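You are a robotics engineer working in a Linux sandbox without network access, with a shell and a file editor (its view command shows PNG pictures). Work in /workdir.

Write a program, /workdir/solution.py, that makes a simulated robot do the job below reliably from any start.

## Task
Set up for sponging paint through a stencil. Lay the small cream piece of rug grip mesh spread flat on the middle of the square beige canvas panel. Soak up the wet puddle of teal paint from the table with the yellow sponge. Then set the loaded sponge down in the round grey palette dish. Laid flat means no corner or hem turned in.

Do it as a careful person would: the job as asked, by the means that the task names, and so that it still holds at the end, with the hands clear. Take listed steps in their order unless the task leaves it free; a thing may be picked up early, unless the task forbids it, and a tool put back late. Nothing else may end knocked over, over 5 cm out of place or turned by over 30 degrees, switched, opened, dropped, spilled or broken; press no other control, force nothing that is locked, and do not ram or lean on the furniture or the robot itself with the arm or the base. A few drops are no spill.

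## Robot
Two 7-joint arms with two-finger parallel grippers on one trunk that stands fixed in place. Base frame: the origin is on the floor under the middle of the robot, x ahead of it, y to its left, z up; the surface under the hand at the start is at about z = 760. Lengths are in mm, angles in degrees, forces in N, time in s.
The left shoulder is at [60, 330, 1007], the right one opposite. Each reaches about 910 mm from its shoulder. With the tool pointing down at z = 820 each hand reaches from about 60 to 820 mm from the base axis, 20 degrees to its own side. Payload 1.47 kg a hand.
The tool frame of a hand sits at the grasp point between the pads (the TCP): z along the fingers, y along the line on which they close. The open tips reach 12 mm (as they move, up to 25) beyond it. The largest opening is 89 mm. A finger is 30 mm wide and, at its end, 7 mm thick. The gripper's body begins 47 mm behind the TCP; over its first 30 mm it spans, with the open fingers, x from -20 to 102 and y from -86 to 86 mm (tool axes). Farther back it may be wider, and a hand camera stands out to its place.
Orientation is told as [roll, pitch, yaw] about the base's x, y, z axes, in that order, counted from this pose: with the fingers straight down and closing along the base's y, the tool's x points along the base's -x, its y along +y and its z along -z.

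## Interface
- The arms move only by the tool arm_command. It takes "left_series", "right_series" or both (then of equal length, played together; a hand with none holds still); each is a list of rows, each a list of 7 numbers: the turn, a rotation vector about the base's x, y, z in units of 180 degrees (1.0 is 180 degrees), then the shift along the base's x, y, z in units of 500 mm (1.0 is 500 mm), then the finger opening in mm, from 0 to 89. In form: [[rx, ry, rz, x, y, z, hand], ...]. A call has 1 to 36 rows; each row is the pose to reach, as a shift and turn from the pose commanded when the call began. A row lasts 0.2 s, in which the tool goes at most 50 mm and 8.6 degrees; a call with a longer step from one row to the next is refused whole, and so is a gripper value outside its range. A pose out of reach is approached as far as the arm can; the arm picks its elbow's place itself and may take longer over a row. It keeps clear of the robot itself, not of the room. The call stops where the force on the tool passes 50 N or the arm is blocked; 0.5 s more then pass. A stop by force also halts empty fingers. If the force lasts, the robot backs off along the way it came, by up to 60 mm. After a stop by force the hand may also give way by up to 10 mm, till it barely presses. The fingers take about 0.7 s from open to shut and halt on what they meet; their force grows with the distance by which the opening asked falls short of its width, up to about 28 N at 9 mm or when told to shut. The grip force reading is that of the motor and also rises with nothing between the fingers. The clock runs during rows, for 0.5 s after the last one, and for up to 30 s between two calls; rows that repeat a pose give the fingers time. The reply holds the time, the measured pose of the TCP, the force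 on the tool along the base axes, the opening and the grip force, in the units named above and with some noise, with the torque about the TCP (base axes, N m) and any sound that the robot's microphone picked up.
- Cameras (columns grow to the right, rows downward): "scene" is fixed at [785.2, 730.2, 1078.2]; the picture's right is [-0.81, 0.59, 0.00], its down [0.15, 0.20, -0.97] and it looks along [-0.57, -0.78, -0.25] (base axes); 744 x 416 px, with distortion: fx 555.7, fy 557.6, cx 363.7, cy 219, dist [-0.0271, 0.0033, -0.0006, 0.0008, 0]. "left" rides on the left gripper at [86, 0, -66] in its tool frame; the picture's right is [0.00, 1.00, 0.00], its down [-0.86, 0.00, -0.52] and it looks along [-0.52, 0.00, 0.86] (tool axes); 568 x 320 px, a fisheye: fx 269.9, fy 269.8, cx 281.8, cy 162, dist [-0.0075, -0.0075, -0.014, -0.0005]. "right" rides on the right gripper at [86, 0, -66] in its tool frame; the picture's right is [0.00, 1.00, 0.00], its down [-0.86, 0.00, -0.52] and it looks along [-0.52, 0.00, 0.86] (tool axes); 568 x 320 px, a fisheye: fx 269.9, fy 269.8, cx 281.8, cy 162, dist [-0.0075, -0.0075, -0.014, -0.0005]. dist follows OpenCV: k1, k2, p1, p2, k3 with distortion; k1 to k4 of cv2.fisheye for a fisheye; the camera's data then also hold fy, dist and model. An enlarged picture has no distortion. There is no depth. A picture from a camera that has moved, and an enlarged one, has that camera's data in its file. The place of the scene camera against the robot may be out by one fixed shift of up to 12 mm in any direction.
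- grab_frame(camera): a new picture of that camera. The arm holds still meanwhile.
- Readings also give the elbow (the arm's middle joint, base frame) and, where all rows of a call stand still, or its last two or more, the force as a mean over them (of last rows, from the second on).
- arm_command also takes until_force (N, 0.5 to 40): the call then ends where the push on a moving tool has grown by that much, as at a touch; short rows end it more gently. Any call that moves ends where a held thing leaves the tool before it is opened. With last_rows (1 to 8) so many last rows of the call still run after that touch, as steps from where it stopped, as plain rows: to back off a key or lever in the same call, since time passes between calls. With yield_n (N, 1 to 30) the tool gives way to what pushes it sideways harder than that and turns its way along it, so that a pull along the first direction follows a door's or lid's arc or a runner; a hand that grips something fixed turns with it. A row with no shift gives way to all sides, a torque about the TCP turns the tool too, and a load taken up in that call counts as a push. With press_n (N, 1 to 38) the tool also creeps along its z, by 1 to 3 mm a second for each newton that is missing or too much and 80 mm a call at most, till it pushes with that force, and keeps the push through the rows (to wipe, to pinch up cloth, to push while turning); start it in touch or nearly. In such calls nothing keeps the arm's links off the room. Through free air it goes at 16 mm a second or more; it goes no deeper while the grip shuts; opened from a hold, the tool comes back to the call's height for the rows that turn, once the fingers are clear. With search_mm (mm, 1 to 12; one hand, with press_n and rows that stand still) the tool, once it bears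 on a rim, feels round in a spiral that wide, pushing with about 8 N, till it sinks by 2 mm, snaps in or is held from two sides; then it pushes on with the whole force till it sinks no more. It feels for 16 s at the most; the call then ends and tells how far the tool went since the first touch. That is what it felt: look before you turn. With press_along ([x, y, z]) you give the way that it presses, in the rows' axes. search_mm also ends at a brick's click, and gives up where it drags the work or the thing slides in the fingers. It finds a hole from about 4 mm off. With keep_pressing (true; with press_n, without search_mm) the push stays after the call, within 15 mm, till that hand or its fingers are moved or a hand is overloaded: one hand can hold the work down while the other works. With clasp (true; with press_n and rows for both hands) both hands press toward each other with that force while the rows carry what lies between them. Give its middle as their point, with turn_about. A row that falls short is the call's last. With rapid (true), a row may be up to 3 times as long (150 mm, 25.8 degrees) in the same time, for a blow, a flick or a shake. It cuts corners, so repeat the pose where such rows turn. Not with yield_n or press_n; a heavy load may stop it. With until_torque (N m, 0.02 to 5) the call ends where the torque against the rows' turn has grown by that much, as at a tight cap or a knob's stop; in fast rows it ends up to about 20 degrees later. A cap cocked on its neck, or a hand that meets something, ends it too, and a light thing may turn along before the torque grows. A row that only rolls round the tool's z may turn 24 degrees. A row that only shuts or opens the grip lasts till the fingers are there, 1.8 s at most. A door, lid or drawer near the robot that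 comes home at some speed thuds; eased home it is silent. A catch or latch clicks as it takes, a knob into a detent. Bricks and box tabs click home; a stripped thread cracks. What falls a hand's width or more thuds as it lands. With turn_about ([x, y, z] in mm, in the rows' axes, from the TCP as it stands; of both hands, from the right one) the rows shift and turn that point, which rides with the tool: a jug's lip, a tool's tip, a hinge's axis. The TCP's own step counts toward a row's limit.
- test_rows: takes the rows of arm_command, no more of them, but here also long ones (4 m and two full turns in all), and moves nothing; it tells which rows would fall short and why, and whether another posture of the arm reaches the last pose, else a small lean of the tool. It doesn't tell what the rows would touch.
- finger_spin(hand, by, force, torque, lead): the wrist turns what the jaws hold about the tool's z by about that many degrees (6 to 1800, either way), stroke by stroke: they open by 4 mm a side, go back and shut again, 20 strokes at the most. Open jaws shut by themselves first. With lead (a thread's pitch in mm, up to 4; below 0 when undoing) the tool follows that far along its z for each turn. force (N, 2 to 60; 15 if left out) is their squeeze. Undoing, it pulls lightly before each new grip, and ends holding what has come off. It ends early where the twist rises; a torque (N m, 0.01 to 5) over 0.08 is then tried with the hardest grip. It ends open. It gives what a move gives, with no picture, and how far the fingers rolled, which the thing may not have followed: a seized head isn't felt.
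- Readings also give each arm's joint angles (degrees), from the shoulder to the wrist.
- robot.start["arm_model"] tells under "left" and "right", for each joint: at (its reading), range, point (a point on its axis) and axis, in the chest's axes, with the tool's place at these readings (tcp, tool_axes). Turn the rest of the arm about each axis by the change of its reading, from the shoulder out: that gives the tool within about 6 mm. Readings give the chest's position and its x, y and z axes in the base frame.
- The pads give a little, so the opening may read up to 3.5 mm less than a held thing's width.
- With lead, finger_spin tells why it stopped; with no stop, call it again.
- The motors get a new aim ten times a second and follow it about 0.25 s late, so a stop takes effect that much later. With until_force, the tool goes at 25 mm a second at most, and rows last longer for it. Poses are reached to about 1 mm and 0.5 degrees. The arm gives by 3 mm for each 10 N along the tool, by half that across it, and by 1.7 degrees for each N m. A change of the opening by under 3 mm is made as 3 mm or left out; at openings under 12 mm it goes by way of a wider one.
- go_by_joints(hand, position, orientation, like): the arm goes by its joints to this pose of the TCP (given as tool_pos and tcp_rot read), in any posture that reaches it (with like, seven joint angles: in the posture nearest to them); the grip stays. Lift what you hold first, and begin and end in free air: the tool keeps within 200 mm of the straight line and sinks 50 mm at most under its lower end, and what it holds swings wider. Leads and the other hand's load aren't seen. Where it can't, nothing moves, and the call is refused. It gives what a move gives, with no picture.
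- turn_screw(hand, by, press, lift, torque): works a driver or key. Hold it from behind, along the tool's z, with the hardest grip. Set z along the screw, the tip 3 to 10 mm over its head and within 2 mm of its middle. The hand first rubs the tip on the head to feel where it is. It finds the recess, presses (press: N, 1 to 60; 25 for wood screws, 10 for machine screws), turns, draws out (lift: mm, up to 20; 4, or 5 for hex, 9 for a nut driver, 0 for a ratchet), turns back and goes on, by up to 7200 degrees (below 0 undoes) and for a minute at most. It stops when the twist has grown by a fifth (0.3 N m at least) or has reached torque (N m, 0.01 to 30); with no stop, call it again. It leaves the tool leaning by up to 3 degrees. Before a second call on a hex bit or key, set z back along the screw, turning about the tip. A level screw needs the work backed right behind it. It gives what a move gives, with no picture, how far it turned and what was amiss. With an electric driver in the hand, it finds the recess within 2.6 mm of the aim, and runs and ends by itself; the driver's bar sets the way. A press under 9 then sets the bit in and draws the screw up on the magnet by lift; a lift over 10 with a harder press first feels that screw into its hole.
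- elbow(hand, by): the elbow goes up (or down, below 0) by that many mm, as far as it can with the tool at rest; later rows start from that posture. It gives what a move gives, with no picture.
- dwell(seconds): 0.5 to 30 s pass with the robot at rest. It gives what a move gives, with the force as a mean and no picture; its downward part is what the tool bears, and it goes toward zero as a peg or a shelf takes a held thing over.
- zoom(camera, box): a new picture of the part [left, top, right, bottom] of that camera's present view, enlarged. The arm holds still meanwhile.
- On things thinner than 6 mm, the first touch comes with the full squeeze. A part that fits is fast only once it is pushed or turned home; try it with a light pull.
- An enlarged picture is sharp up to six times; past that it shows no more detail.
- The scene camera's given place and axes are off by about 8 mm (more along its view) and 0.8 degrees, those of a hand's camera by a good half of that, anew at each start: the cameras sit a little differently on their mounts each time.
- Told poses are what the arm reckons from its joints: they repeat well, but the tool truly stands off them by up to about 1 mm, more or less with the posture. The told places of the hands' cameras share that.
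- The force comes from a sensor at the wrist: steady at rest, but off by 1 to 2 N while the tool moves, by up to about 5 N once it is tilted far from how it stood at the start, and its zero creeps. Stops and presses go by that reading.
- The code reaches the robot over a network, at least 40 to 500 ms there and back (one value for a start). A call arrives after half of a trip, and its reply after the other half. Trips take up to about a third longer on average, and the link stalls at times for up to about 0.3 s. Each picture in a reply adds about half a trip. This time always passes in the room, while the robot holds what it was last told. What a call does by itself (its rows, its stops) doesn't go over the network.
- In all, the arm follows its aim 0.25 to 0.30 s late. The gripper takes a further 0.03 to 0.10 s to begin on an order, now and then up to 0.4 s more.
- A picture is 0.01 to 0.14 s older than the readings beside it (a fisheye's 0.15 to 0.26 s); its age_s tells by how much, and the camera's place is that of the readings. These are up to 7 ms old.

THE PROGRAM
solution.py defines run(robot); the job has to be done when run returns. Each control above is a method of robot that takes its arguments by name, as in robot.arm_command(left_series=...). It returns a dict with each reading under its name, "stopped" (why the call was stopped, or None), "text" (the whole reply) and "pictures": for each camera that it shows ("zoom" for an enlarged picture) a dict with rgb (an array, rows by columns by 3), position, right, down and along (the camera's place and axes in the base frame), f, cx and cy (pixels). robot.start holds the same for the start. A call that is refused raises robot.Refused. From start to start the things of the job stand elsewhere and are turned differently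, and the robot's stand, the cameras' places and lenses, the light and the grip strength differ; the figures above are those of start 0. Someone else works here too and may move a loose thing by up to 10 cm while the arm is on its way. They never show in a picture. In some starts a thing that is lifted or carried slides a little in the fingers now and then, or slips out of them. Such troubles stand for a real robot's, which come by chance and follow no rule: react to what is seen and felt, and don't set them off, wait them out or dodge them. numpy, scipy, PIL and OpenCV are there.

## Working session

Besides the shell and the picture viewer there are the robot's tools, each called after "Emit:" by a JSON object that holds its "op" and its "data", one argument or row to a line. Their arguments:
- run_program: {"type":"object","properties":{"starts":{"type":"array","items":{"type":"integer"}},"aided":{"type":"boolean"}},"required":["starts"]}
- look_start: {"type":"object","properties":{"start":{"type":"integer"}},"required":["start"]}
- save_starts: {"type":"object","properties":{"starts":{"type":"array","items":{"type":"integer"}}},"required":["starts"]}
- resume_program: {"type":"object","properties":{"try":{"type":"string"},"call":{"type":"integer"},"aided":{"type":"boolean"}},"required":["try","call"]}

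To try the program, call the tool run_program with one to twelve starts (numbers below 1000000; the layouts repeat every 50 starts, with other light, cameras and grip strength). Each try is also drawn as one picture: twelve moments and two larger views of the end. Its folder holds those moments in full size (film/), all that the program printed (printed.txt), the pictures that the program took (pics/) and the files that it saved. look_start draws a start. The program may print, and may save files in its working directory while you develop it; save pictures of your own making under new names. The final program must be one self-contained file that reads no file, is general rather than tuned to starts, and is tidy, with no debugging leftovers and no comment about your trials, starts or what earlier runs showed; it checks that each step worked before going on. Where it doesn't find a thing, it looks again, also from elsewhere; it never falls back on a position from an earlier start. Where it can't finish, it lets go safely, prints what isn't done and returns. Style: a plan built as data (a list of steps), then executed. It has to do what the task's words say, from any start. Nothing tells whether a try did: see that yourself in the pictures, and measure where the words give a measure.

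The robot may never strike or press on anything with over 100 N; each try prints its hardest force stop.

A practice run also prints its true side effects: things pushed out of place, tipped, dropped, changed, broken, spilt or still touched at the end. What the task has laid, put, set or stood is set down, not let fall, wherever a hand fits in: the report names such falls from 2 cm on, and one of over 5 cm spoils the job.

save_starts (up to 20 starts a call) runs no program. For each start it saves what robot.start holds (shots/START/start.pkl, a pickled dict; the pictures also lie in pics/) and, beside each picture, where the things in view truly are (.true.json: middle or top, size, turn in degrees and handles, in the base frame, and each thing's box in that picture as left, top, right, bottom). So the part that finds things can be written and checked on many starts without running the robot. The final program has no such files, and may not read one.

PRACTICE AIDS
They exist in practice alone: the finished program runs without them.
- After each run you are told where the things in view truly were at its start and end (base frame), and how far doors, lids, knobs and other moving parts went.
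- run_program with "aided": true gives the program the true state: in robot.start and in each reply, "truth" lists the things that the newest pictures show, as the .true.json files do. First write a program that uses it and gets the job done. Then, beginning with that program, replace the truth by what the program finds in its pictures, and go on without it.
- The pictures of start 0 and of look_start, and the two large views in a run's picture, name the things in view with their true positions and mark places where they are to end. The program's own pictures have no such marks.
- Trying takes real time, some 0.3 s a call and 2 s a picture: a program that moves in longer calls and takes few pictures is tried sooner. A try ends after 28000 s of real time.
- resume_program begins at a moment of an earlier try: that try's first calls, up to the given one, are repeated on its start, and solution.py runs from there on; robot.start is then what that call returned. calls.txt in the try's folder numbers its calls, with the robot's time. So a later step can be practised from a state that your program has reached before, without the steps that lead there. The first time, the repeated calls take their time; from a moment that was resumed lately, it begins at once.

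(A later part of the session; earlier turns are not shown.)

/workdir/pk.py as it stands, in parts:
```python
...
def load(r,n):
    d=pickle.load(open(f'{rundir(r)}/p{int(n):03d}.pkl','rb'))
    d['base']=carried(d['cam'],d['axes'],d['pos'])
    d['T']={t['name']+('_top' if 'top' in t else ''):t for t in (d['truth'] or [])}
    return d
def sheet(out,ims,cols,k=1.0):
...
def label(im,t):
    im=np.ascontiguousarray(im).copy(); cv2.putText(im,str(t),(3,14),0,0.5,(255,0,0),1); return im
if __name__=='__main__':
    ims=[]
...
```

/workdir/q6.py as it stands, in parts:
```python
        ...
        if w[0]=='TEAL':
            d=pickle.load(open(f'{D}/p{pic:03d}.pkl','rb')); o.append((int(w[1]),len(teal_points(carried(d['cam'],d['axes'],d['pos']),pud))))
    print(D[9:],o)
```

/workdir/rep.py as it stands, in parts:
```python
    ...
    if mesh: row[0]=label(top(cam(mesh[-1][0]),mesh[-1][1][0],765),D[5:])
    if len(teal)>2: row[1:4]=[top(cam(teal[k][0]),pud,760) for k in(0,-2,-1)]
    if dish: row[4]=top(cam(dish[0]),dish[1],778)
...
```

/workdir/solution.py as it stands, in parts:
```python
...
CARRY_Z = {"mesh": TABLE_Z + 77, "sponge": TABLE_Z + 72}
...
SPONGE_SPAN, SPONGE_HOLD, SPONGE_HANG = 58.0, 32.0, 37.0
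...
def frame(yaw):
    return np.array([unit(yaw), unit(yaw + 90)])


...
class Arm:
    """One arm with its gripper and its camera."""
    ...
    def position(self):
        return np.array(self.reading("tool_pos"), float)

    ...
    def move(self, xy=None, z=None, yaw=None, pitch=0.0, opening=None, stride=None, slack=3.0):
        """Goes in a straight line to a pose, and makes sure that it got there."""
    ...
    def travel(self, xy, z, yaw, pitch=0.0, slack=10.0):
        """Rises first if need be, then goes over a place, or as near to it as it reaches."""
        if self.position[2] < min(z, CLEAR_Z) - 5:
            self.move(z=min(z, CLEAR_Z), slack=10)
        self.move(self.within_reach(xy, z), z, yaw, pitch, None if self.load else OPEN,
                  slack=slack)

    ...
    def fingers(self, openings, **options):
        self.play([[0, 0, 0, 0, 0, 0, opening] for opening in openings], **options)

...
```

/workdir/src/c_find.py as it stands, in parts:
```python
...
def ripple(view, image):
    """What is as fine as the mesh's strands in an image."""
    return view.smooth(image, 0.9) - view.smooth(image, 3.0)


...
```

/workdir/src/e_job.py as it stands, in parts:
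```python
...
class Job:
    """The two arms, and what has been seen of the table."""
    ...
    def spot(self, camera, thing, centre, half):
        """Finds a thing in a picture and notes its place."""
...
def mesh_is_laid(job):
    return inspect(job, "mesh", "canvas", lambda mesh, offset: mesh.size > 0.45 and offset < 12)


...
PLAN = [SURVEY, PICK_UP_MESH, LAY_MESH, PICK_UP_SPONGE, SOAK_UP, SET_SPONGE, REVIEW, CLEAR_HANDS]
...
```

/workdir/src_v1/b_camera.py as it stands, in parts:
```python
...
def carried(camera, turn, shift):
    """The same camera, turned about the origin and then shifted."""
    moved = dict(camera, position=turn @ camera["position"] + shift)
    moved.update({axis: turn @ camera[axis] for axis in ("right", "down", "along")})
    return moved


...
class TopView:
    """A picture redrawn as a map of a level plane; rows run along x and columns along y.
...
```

Emit:
{"op": "run_program", "data": {
  "starts": [14,15,16,17,18,19,20,21]
}}

```text
start 14: the program ran to its end; ended at 170 s after 98 calls; force stops 0; side effects: none; picture: runs/013_start14/film.png
truly, at the start (base frame, mm): rug grip mesh middle [495.0, 120.0, 761.0], its own corners [[472.0, 153.0, 761.0], [461.0, 98.0, 761.0], [522.0, 86.0, 761.0], [533.0, 141.0, 761.0]], 100% lying open; canvas face top [475.0, -360.0, 764.0], turned -90.0 degrees; sponge middle [442.0, -178.0, 774.0]; palette top [558.0, 387.0, 764.0], turned -180.0 degrees; palette middle [558.0, 387.0, 769.0], turned -180.0 degrees; canvas panel middle [475.0, -360.0, 762.0], turned -90.0 degrees
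truly, at the end (base frame, mm): rug grip mesh middle [476.0, -358.0, 765.0], its own corners [[505.0, -331.0, 765.0], [450.0, -327.0, 765.0], [446.0, -389.0, 765.0], [501.0, -393.0, 765.0]], 100% lying open; canvas face top [475.0, -360.0, 764.0], turned -90.0 degrees; sponge middle [558.0, 384.0, 778.0]; palette top [558.0, 387.0, 764.0], turned -180.0 degrees; canvas panel middle [475.0, -360.0, 762.0], turned -90.0 degrees; palette middle [558.0, 387.0, 769.0], turned -180.0 degrees; brayer middle [645.0, -431.0, 771.0], turned 86.0 degrees; brayer roller middle [650.0, -365.0, 775.0], turned to 0.3 degrees (shut 0.0, open 360.0)
truly, parts that move: brayer roller turns from 0 (shut) to 360 (open) degrees: 0.3 at the start, 0.3 to 0.3 on the way, 0.3 at the end; white paint flip lid turns from 0 (shut) to 160 (open) degrees: -0 at the start, -0 to -0 on the way, -0 at the end; sepia ink pad lid turns from 0 (shut) to 170 (open) degrees: -0 at the start, -0 to -0 on the way, -0 at the end

start 15: the program ran to its end; ended at 148 s after 101 calls; force stops 0; side effects: none; picture: runs/013_start15/film.png
truly, at the start (base frame, mm): rug grip mesh middle [495.0, 220.0, 761.0], its own corners [[472.0, 253.0, 761.0], [461.0, 198.0, 761.0], [522.0, 186.0, 761.0], [534.0, 241.0, 761.0]], 100% lying open; canvas face top [475.0, -260.0, 764.0], turned -90.0 degrees; sponge middle [507.0, -149.0, 774.0]; palette top [446.0, 575.0, 764.0], turned -132.0 degrees; canvas panel middle [475.0, -260.0, 762.0], turned -90.0 degrees; brayer roller middle [650.0, -265.0, 775.0], turned to 0.3 degrees (shut 0.0, open 360.0); brayer middle [645.0, -331.0, 771.0], turned 86.0 degrees; gear stamp middle [765.0, -255.0, 773.0], turned -86.0 degrees
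truly, at the end (base frame, mm): rug grip mesh middle [477.0, -260.0, 765.0], its own corners [[506.0, -233.0, 765.0], [451.0, -229.0, 765.0], [447.0, -291.0, 765.0], [502.0, -295.0, 765.0]], 100% lying open; canvas face top [475.0, -260.0, 764.0], turned -90.0 degrees; sponge middle [448.0, 575.0, 778.0]; palette top [446.0, 575.0, 764.0], turned -132.0 degrees; palette middle [446.0, 575.0, 769.0], turned -132.0 degrees; canvas panel middle [475.0, -260.0, 762.0], turned -90.0 degrees; brayer middle [645.0, -331.0, 771.0], turned 86.0 degrees
truly, parts that move: brayer roller turns from 0 (shut) to 360 (open) degrees: 0.3 at the start, 0.3 to 0.3 on the way, 0.3 at the end; white paint flip lid turns from 0 (shut) to 160 (open) degrees: -0 at the start, -0 to -0 on the way, -0 at the end; teal paint flip lid turns from 0 (shut) to 160 (open) degrees: -0 at the start, -0 to -0 on the way, -0 at the end; sepia ink pad lid turns from 0 (shut) to 170 (open) degrees: -0 at the start, -0 to -0 on the way, -0 at the end

start 16: the program ran to its end; ended at 177 s after 98 calls; force stops 0; side effects: none; picture: runs/013_start16/film.png
truly, at the start (base frame, mm): rug grip mesh middle [445.0, 120.0, 761.0], its own corners [[422.0, 153.0, 761.0], [411.0, 98.0, 761.0], [472.0, 86.0, 761.0], [483.0, 141.0, 761.0]], 100% lying open; canvas face top [425.0, -360.0, 764.0], turned -90.0 degrees; sponge middle [313.0, -339.0, 774.0]; palette top [349.0, 288.0, 764.0], turned 159.0 degrees; canvas panel middle [425.0, -360.0, 762.0], turned -90.0 degrees; brayer roller middle [600.0, -365.0, 775.0], turned to 0.3 degrees (shut 0.0, open 360.0); brayer middle [595.0, -431.0, 771.0], turned 86.0 degrees; gear stamp middle [715.0, -355.0, 773.0], turned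 -86.0 degrees; palette middle [349.0, 288.0, 769.0], turned 159.0 degrees; clock stamp middle [710.0, -430.0, 773.0], turned -97.0 degrees; sepia ink pad lid middle [824.0, -385.0, 776.0], turned to -0.0 degrees (shut 0.0, open 170.0); sepia ink pad middle [827.0, -385.0, 767.0], turned -90.0 degrees
truly, at the end (base frame, mm): rug grip mesh middle [428.0, -358.0, 765.0], its own corners [[454.0, -327.0, 765.0], [398.0, -331.0, 765.0], [402.0, -393.0, 765.0], [458.0, -389.0, 765.0]], 100% lying open; canvas face top [425.0, -360.0, 764.0], turned -90.0 degrees; sponge middle [348.0, 287.0, 778.0]; palette top [349.0, 288.0, 764.0], turned 159.0 degrees; canvas panel middle [425.0, -360.0, 762.0], turned -90.0 degrees; palette middle [349.0, 288.0, 769.0], turned 159.0 degrees; brayer middle [595.0, -431.0, 771.0], turned 86.0 degrees; brayer roller middle [600.0, -365.0, 775.0], turned to 0.3 degrees (shut 0.0, open 360.0)
truly, parts that move: brayer roller turns from 0 (shut) to 360 (open) degrees: 0.3 at the start, 0.3 to 0.3 on the way, 0.3 at the end; sepia ink pad lid turns from 0 (shut) to 170 (open) degrees: -0 at the start, -0 to -0 on the way, -0 at the end

start 17: the program ran to its end; ended at 117 s after 83 calls; force stops 0; side effects: none; picture: runs/013_start17/film.png
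truly, at the start (base frame, mm): rug grip mesh middle [395.0, 170.0, 761.0], its own corners [[372.0, 203.0, 761.0], [361.0, 148.0, 761.0], [422.0, 136.0, 761.0], [433.0, 191.0, 761.0]], 100% lying open; canvas face top [375.0, -310.0, 764.0], turned -90.0 degrees; sponge middle [345.0, -111.0, 774.0]; palette top [422.0, 439.0, 764.0], turned -3.0 degrees; canvas panel middle [375.0, -310.0, 762.0], turned -90.0 degrees; brayer roller middle [550.0, -315.0, 775.0], turned to 0.3 degrees (shut 0.0, open 360.0); brayer middle [545.0, -381.0, 771.0], turned 86.0 degrees; palette middle [422.0, 439.0, 769.0], turned -3.0 degrees; gear stamp middle [665.0, -305.0, 773.0], turned -86.0 degrees; clock stamp middle [660.0, -380.0, 773.0], turned -97.0 degrees; journal page middle [699.0, 68.0, 761.0], its own corners [[570.0, 159.0, 761.0], [581.0, -23.0, 761.0], [823.0, -13.0, 761.0], [820.0, 169.0, 761.0]], 100% lying open; craft mat middle [703.0, 60.0, 760.0], its own corners [[500.0, 312.0, 760.0], [500.0, -192.0, 760.0], [906.0, -192.0, 760.0], [906.0, 312.0, 760.0]], 100% lying open; teal paint flip lid middle [822.0, -96.0, 855.0], turned to -0.0 degrees (shut 0.0, open 160.0); bottle cap middle [823.0, -95.0, 846.0], turned -23.0 degrees; sepia ink pad lid middle [774.0, -335.0, 776.0], turned to -0.0 degrees (shut 0.0, open 170.0)
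truly, at the end (base frame, mm): rug grip mesh middle [373.0, -309.0, 765.0], its own corners [[399.0, -278.0, 765.0], [344.0, -282.0, 765.0], [348.0, -344.0, 765.0], [404.0, -340.0, 765.0]], 100% lying open; canvas face top [375.0, -310.0, 764.0], turned -90.0 degrees; sponge middle [423.0, 437.0, 778.0]; palette top [422.0, 439.0, 764.0], turned -3.0 degrees; palette middle [422.0, 439.0, 769.0], turned -3.0 degrees; canvas panel middle [375.0, -310.0, 762.0], turned -90.0 degrees; brayer middle [545.0, -381.0, 771.0], turned 86.0 degrees; brayer roller middle [550.0, -315.0, 775.0], turned to 0.3 degrees (shut 0.0, open 360.0); flat brush middle [614.0, 556.0, 766.0], turned -4.0 degrees; clock stamp middle [660.0, -380.0, 773.0], turned -97.0 degrees; narrow brush middle [609.0, 601.0, 766.0], turned 3.0 degrees
truly, parts that move: brayer roller turns from 0 (shut) to 360 (open) degrees: 0.3 at the start, 0.3 to 0.3 on the way, 0.3 at the end; teal paint flip lid turns from 0 (shut) to 160 (open) degrees: -0 at the start, -0 to -0 on the way, -0 at the end; sepia ink pad lid turns from 0 (shut) to 170 (open) degrees: -0 at the start, -0 to -0 on the way, -0 at the end; white paint flip lid turns from 0 (shut) to 160 (open) degrees: -0 at the start, -0 to -0 on the way, -0 at the end

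start 18: the program ran to its end; ended at 136 s after 96 calls; force stops 0; side effects: none; picture: runs/013_start18/film.png
truly, at the start (base frame, mm): rug grip mesh middle [445.0, 170.0, 761.0], its own corners [[422.0, 203.0, 761.0], [411.0, 148.0, 761.0], [472.0, 136.0, 761.0], [483.0, 191.0, 761.0]], 100% lying open; canvas face top [425.0, -310.0, 764.0], turned -90.0 degrees; sponge middle [449.0, -167.0, 774.0]; palette top [442.0, 375.0, 764.0], turned -14.0 degrees; canvas panel middle [425.0, -310.0, 762.0], turned -90.0 degrees; brayer roller middle [600.0, -315.0, 775.0], turned to 0.3 degrees (shut 0.0, open 360.0); palette middle [442.0, 375.0, 769.0], turned -14.0 degrees; brayer middle [595.0, -381.0, 771.0], turned 86.0 degrees; gear stamp middle [715.0, -305.0, 773.0], turned -86.0 degrees; journal page middle [749.0, 68.0, 761.0], its own corners [[620.0, 159.0, 761.0], [631.0, -23.0, 761.0], [873.0, -13.0, 761.0], [870.0, 169.0, 761.0]], 100% lying open; craft mat middle [753.0, 60.0, 760.0], its own corners [[550.0, 312.0, 760.0], [550.0, -192.0, 760.0], [956.0, -192.0, 760.0], [956.0, 312.0, 760.0]], 100% lying open; clock stamp middle [710.0, -380.0, 773.0], turned -97.0 degrees
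truly, at the end (base frame, mm): rug grip mesh middle [428.0, -307.0, 765.0], its own corners [[448.0, -273.0, 765.0], [394.0, -286.0, 765.0], [408.0, -346.0, 765.0], [462.0, -334.0, 765.0]], 100% lying open; canvas face top [425.0, -310.0, 764.0], turned -90.0 degrees; sponge middle [443.0, 374.0, 778.0]; palette top [442.0, 375.0, 764.0], turned -14.0 degrees; palette middle [442.0, 375.0, 769.0], turned -14.0 degrees; canvas panel middle [425.0, -310.0, 762.0], turned -90.0 degrees; brayer middle [595.0, -381.0, 771.0], turned 86.0 degrees; brayer roller middle [600.0, -315.0, 775.0], turned to 0.3 degrees (shut 0.0, open 360.0)
truly, parts that move: brayer roller turns from 0 (shut) to 360 (open) degrees: 0.3 at the start, 0.3 to 0.3 on the way, 0.3 at the end; white paint flip lid turns from 0 (shut) to 160 (open) degrees: -0 at the start, -0 to -0 on the way, -0 at the end; teal paint flip lid turns from 0 (shut) to 160 (open) degrees: -0 at the start, -0 to -0 on the way, -0 at the end; sepia ink pad lid turns from 0 (shut) to 170 (open) degrees: -0 at the start, -0 to -0 on the way, -0 at the end

start 19: the program ran to its end; ended at 160 s after 97 calls; force stops 0; side effects: none; picture: runs/013_start19/film.png
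truly, at the start (base frame, mm): rug grip mesh middle [445.0, 170.0, 761.0], its own corners [[422.0, 203.0, 761.0], [411.0, 148.0, 761.0], [472.0, 136.0, 761.0], [483.0, 191.0, 761.0]], 100% lying open; canvas face top [425.0, -310.0, 764.0], turned -90.0 degrees; sponge middle [340.0, 85.0, 774.0]; palette top [378.0, 548.0, 764.0], turned -158.0 degrees; canvas panel middle [425.0, -310.0, 762.0], turned -90.0 degrees; brayer roller middle [600.0, -315.0, 775.0], turned to 0.3 degrees (shut 0.0, open 360.0); brayer middle [595.0, -381.0, 771.0], turned 86.0 degrees; gear stamp middle [715.0, -305.0, 773.0], turned -86.0 degrees; palette middle [378.0, 548.0, 769.0], turned -158.0 degrees; clock stamp middle [710.0, -380.0, 773.0], turned -97.0 degrees; craft mat middle [753.0, 60.0, 760.0], its own corners [[550.0, 312.0, 760.0], [550.0, -192.0, 760.0], [956.0, -192.0, 760.0], [956.0, 312.0, 760.0]], 100% lying open; journal page middle [749.0, 68.0, 761.0], its own corners [[620.0, 159.0, 761.0], [631.0, -23.0, 761.0], [873.0, -13.0, 761.0], [870.0, 169.0, 761.0]], 100% lying open
truly, at the end (base frame, mm): rug grip mesh middle [425.0, -312.0, 765.0], its own corners [[454.0, -285.0, 765.0], [399.0, -281.0, 765.0], [394.0, -343.0, 765.0], [450.0, -347.0, 765.0]], 100% lying open; canvas face top [425.0, -310.0, 764.0], turned -90.0 degrees; sponge middle [378.0, 546.0, 778.0]; palette top [378.0, 548.0, 764.0], turned -158.0 degrees; palette middle [378.0, 548.0, 769.0], turned -158.0 degrees; canvas panel middle [425.0, -310.0, 762.0], turned -90.0 degrees; brayer middle [595.0, -381.0, 771.0], turned 86.0 degrees; brayer roller middle [600.0, -315.0, 775.0], turned to 0.3 degrees (shut 0.0, open 360.0)
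truly, parts that move: brayer roller turns from 0 (shut) to 360 (open) degrees: 0.3 at the start, 0.3 to 0.3 on the way, 0.3 at the end; white paint flip lid turns from 0 (shut) to 160 (open) degrees: -0 at the start, -0 to -0 on the way, -0 at the end; teal paint flip lid turns from 0 (shut) to 160 (open) degrees: -0 at the start, -0 to -0 on the way, -0 at the end; sepia ink pad lid turns from 0 (shut) to 170 (open) degrees: -0 at the start, -0 to -0 on the way, -0 at the end

start 20: the program ran to its end; ended at 166 s after 101 calls; force stops 0; side effects: none; picture: runs/013_start20/film.png
truly, at the start (base frame, mm): rug grip mesh middle [495.0, 170.0, 761.0], its own corners [[472.0, 203.0, 761.0], [461.0, 148.0, 761.0], [522.0, 136.0, 761.0], [533.0, 191.0, 761.0]], 100% lying open; canvas face top [475.0, -310.0, 764.0], turned -90.0 degrees; sponge middle [413.0, -112.0, 774.0]; palette top [454.0, 371.0, 764.0], turned 73.0 degrees; canvas panel middle [475.0, -310.0, 762.0], turned -90.0 degrees; palette middle [454.0, 371.0, 769.0], turned 73.0 degrees; brayer roller middle [650.0, -315.0, 775.0], turned to 0.3 degrees (shut 0.0, open 360.0); brayer middle [645.0, -381.0, 771.0], turned 86.0 degrees; gear stamp middle [765.0, -305.0, 773.0], turned -86.0 degrees
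truly, at the end (base frame, mm): rug grip mesh middle [478.0, -311.0, 765.0], its own corners [[504.0, -281.0, 765.0], [449.0, -284.0, 765.0], [452.0, -346.0, 765.0], [508.0, -343.0, 765.0]], 100% lying open; canvas face top [475.0, -310.0, 764.0], turned -90.0 degrees; sponge middle [455.0, 370.0, 778.0]; palette top [454.0, 371.0, 764.0], turned 73.0 degrees; palette middle [454.0, 371.0, 769.0], turned 73.0 degrees; canvas panel middle [475.0, -310.0, 762.0], turned -90.0 degrees; brayer middle [645.0, -381.0, 771.0], turned 86.0 degrees; brayer roller middle [650.0, -315.0, 775.0], turned to 0.3 degrees (shut 0.0, open 360.0)
truly, parts that move: brayer roller turns from 0 (shut) to 360 (open) degrees: 0.3 at the start, 0.3 to 0.3 on the way, 0.3 at the end; white paint flip lid turns from 0 (shut) to 160 (open) degrees: -0 at the start, -0 to -0 on the way, -0 at the end; teal paint flip lid turns from 0 (shut) to 160 (open) degrees: -0 at the start, -0 to -0 on the way, -0 at the end; sepia ink pad lid turns from 0 (shut) to 170 (open) degrees: -0 at the start, -0 to -0 on the way, -0 at the end

start 21: the program ran to its end; ended at 208 s after 97 calls; force stops 0; side effects: none; picture: runs/013_start21/film.png
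truly, at the start (base frame, mm): rug grip mesh middle [445.0, 120.0, 761.0], its own corners [[422.0, 153.0, 761.0], [411.0, 98.0, 761.0], [472.0, 86.0, 761.0], [483.0, 141.0, 761.0]], 100% lying open; canvas face top [425.0, -360.0, 764.0], turned -90.0 degrees; sponge middle [352.0, -203.0, 774.0]; palette top [372.0, 316.0, 764.0], turned -9.0 degrees; canvas panel middle [425.0, -360.0, 762.0], turned -90.0 degrees; brayer roller middle [600.0, -365.0, 775.0], turned to 0.3 degrees (shut 0.0, open 360.0); brayer middle [595.0, -431.0, 771.0], turned 86.0 degrees; palette middle [372.0, 316.0, 769.0], turned -9.0 degrees; gear stamp middle [715.0, -355.0, 773.0], turned -86.0 degrees
truly, at the end (base frame, mm): rug grip mesh middle [422.0, -357.0, 765.0], its own corners [[453.0, -331.0, 765.0], [398.0, -326.0, 765.0], [391.0, -388.0, 765.0], [447.0, -393.0, 765.0]], 100% lying open; canvas face top [425.0, -360.0, 764.0], turned -90.0 degrees; sponge middle [372.0, 315.0, 778.0]; palette top [372.0, 316.0, 764.0], turned -9.0 degrees; palette middle [372.0, 316.0, 769.0], turned -9.0 degrees; canvas panel middle [425.0, -360.0, 762.0], turned -90.0 degrees; brayer middle [595.0, -431.0, 771.0], turned 86.0 degrees; brayer roller middle [600.0, -365.0, 775.0], turned to 0.3 degrees (shut 0.0, open 360.0)
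truly, parts that move: brayer roller turns from 0 (shut) to 360 (open) degrees: 0.3 at the start, 0.3 to 0.3 on the way, 0.3 at the end; sepia ink pad lid turns from 0 (shut) to 170 (open) degrees: -0 at the start, -0 to -0 on the way, -0 at the end
```

```bash
cd /workdir && sed -i 's/for k in(0,-2,-1)/for k in(0,-2,-1)/' rep.py && python3 rep.py 13 | cut -c1-150; grep -h "j7 -1[67]" runs/013_start*/log.txt | cut -c1-60 | head -5; head -60 runs/013_start18/log.txt | sed -n '28,48p' | cut -c1-125
```

```text
013_start14 j7max 154.8 pinch ['10.4'] teal [4081, 4433, 12, 4, 0, 0] spread [0.84, 0.83, 0.86, 0.83] none 0 []
013_start15 j7max 156.0 pinch ['10.8'] teal [4245, 4235, 2, 0, 0, 0] spread [0.89, 0.93, 0.94, 0.83, 0.79] none 0 []
013_start16 j7max 155.6 pinch ['10.5'] teal [4294, 4461, 0, 1, 0, 0] spread [0.88, 0.89, 0.86, 0.9] none 0 []
013_start17 j7max 144.6 pinch ['11.2'] teal [4334, 4209, 0, 0, 0, 0] spread [0.84, 0.91, 0.89, 0.61] none 0 []
013_start18 j7max 152.2 pinch ['10.1'] teal [4306, 4333, 2, 8, 0, 0] spread [0.82, 0.82, 0.84, 0.93] none 0 []
013_start19 j7max 156.0 pinch ['10.8'] teal [4377, 4186, 0, 5, 0, 0] spread [0.86, 0.86, 0.51, 0.74] none 0 []
013_start20 j7max 155.8 pinch ['10.7'] teal [4251, 4262, 4, 16, 0, 0] spread [0.99, 0.91, 0.87, 0.8, 0.88] none 0 []
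013_start21 j7max 156.2 pinch ['10.7'] teal [4167, 4486, 4, 5, 0, 0] spread [0.82, 0.86, 0.81, 0.71] none 0 []
   HOLDS mesh True
done: pick up the mesh
   24.5 r n6  [529.7, 49.3, 836.4] [0.0, -0.1, -51.6] F[-0.1, -0.3, 0.1] gap 10.1 gf 0.1 j7 -109.9 
   27.3 r n10  [520.4, -193.1, 837.2] [0.1, 0.2, -71.0] F[0.0, -0.1, 0.1] gap 10.1 gf 0.8 j7 -114.9 
   29.2 r n7  [425.0, -312.5, 836.6] [0.2, 0.0, -91.4] F[0.0, -0.4, 0.0] gap 10.1 gf 0.2 j7 -107.7 
   30.0 r n1  [424.8, -313.6, 837.6] [-0.3, -0.4, -90.8] F[0.1, -0.2, -0.1] gap 10.1 gf 0.4 j7 -107.7 
   PIC 6 right 
   HOLDS mesh True
   SPOT canvas ([426.0, -308.3], -1.0, '') 
   31.3 r n3  [425.7, -308.8, 838.0] [0.1, 0.2, -91.0] F[0.2, -0.3, 0.2] gap 10.1 gf 0.3 j7 -107.7 
   33.1 r n6  [426.1, -307.9, 805.6] [-0.3, -0.1, -91.0] F[0.2, -0.4, 0.3] gap 10.1 gf 0.2 j7 -103.3 
   35.1 r n6  [426.1, -308.0, 805.6] [-0.3, -0.1, -91.0] F[0.0, -0.3, 0.3] gap 36.3 gf 0.0 j7 -103.3 
   36.5 r n4  [426.0, -308.4, 853.2] [0.3, 0.2, -91.0] F[-0.1, -0.5, 0.2] gap 36.3 gf 0.0 j7 -108.6 
   37.2 r n1  [425.7, -308.4, 869.7] [-0.2, -0.2, -91.1] F[0.0, -0.4, 0.3] gap 36.3 gf 0.0 j7 -108.8 
   38.0 r n1  [426.6, -308.2, 909.9] [0.1, 0.2, -91.2] F[-0.1, -0.1, 0.1] gap 88.9 gf 0.1 j7 -109.5 
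   PIC 7 right 
   SPOT canvas ([425.0, -310.3], -1.0, '') 
   PIC 8 right 
   SPOT mesh ([428.0, -307.8], 283.0, 0.8399999737739563) 
done: lay the mesh flat on the middle of the canvas
   40.8 r n6  [329.1, -430.1, 1060.5] [0.1, 0.0, -70.3] F[-0.1, 0.2, 0.1] gap 88.9 gf 0.0 j7 -147.1 
```

View /workdir/v/t.png

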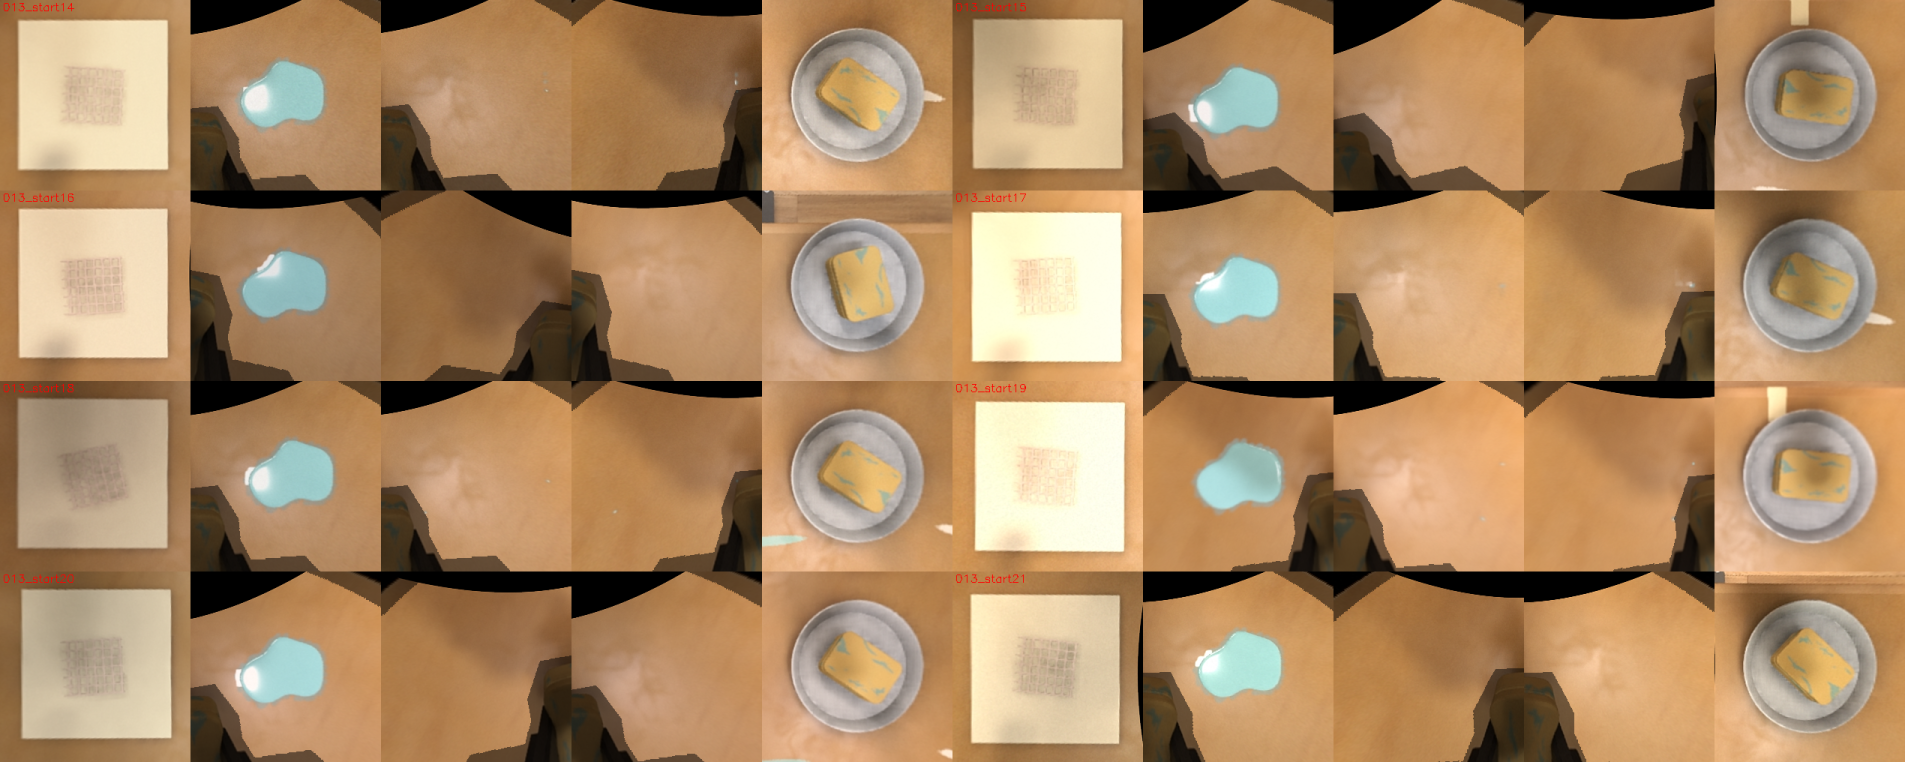

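```bash
cd /workdir && cat > q7.py <<'E'
exec(open('pk.py').read().split("if __name__")[0])
def laid(pattern):
    for D in sorted(glob.glob(pattern)):
        L=open(D+'/log.txt').read().splitlines(); on=False
        for l in L:
            w=l.split()
            if w[0]=='PIC': pic=int(w[1])
            if l.startswith('done: pick up the mesh'): on=True
            if on and w[0]=='SPOT' and w[1]=='mesh' and w[2]!='None':
                d=pickle.load(open(f'{D}/p{pic:03d}.pkl','rb'))
                yield D[5:]+f':{pic}',carried(d['cam'],d['axes'],d['pos']),eval(l[l.index('('):l.rindex(')')+1])
if __name__=='__main__':
    ims=[]
    for name,c,v in laid('runs/01[123]_*'):
        if v[2]<0.68:
            V=TopView(c,765.5,v[0],55,0.5); print(name,v,c['rgb'][100:140,240:330].reshape(-1,3).mean(0))
            for im in (V.light,V.blue-V.green,V.blue):
                ims.append(label(np.dstack([np.uint8(np.clip(128+ripple(V,im)*2500,0,255))]*3),name[4:]))
    sheet('v/t.png',ims,9,0.9)
E
python3 q7.py
```

```text
011_start3:8 ([377.5, -301.5], 271.0, 0.6299999952316284) [185.65 162.71 133.13]
011_start3:19 ([378.0, -301.5], 270.0, 0.6499999761581421) [193.74 169.71 138.73]
012_start13:23 ([427.0, -359.0], 271.0, 0.6600000262260437) [202.52 175.1  144.74]
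013_start17:22 ([372.5, -307.9], 274.0, 0.6100000143051147) [253.67 242.58 203.96]
013_start19:8 ([424.5, -310.6], 265.0, 0.5099999904632568) [253.49 239.25 204.5 ]
```

View /workdir/v/t.png

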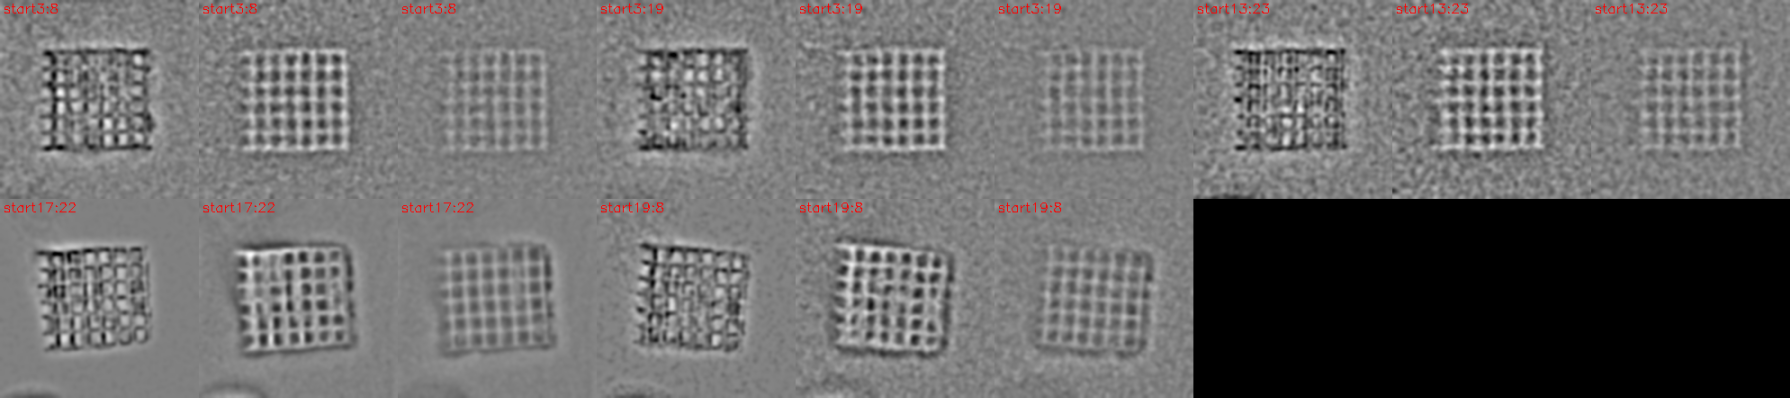

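```bash
cd /workdir && sed -i 's/mesh.size > 0.45/mesh.size > 0.3/' src/e_job.py && cat > src/y_fault.py <<'E'


# ---- development fault injection
FAULT = {}
_fp, _survey, _pinch, _grip, _rm, _rs, _wipe, _carry = Arm.play, survey, pinch_mesh, grip_sponge, release_mesh, release_sponge, wipe, Job.carry
def _once(name):
    if name in FAULT:
        print('FAULT', name, FAULT[name]); return FAULT.pop(name)
def _drop(arm):
    o = arm.opening
    arm.fingers([o + 22] * 3); arm.fingers([o] * 3)
def survey(job):
    _survey(job)
    for thing, d in (_once('moved') or {}).items():
        job.places[thing] = job.places[thing]._replace(xy=job.places[thing].xy + d)
def pinch_mesh(job, arm, spot):
    d = _once('pinch_off')
    if d: spot = spot._replace(xy=spot.xy + np.array(d[:2]) @ frame(spot.yaw), yaw=spot.yaw + d[2])
    _pinch(job, arm, spot)
def grip_sponge(job, arm, spot):
    d = _once('grip_off')
    if d: spot = spot._replace(xy=spot.xy + np.array(d[:2]) @ frame(spot.yaw), yaw=spot.yaw + d[2])
    h = _once('grip_high')
    global SPONGE_HANG
    SPONGE_HANG += h or 0
    try: _grip(job, arm, spot)
    finally: SPONGE_HANG -= h or 0
def release_mesh(job, arm):
    d = _once('lay_off')
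    if d: arm.move(arm.position[:2] + d)
    h = _once('lay_low')
    job.felt_table -= h or 0
    _rm(job, arm)
def release_sponge(job, arm):
    d = _once('set_off')
    if d: arm.move(arm.position[:2] + d)
    _rs(job, arm)
def wipe(arm, paint):
    if _once('drop_over_puddle'):
        arm.move(paint.mean(0)); _drop(arm)
    _wipe(arm, paint)
def carry(self, arm, goal, yaw):
    d = _once('drop_' + arm.load)
    if d:
        arm.travel(goal + d, CARRY_Z[arm.load], yaw); _drop(arm)
    _carry(self, arm, goal, yaw)
Job.carry = carry
PLAN[0] = PLAN[0]._replace(do=survey)
_run0 = run
def run(robot):
    FAULT.update(FAULTS.get(tuple(int(round(v)) for v in robot.start['right_tool_pos']), {}))
    _run0(robot)
E
cat > mkfault.py <<'E'
import pickle,sys
F=eval(open('faults.txt').read())
T={tuple(int(round(v)) for v in pickle.load(open(f'shots/{k}/start.pkl','rb'))['right_tool_pos']):f for k,f in F.items()}
assert len(T)==len(F)
src=''.join(open(f'src/{n}.py').read() for n in('a_head','b_camera','c_find','d_arm','e_job','y_fault'))+f'FAULTS = {T}\n'+open('src/z_debug.py').read()
open('solution.py','w').write(src); compile(src,'s','exec')
E
cat > faults.txt <<'E'
{22: {'moved': {'mesh': (70, 70), 'canvas': (-70, 70), 'sponge': (70, -70), 'dish': (-70, -70)}},
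 23: {'moved': {'mesh': (-100, 0), 'canvas': (0, -100), 'sponge': (-100, 0), 'dish': (0, 100)}},
 24: {'drop_mesh': (10, 75), 'drop_sponge': (0, -66)},
 25: {'pinch_off': (10, 22, 0), 'grip_off': (0, 30, 0)},
 26: {'lay_off': (0, -70), 'set_off': (50, 30)},
 27: {'lay_low': 10, 'drop_over_puddle': 1},
 28: {'pinch_off': (22, 0, 0), 'grip_high': 12},
 29: {'drop_mesh': (-20, 310), 'grip_off': (24, 0, 0)}}
E
python3 mkfault.py
```

```text
(no output)
```

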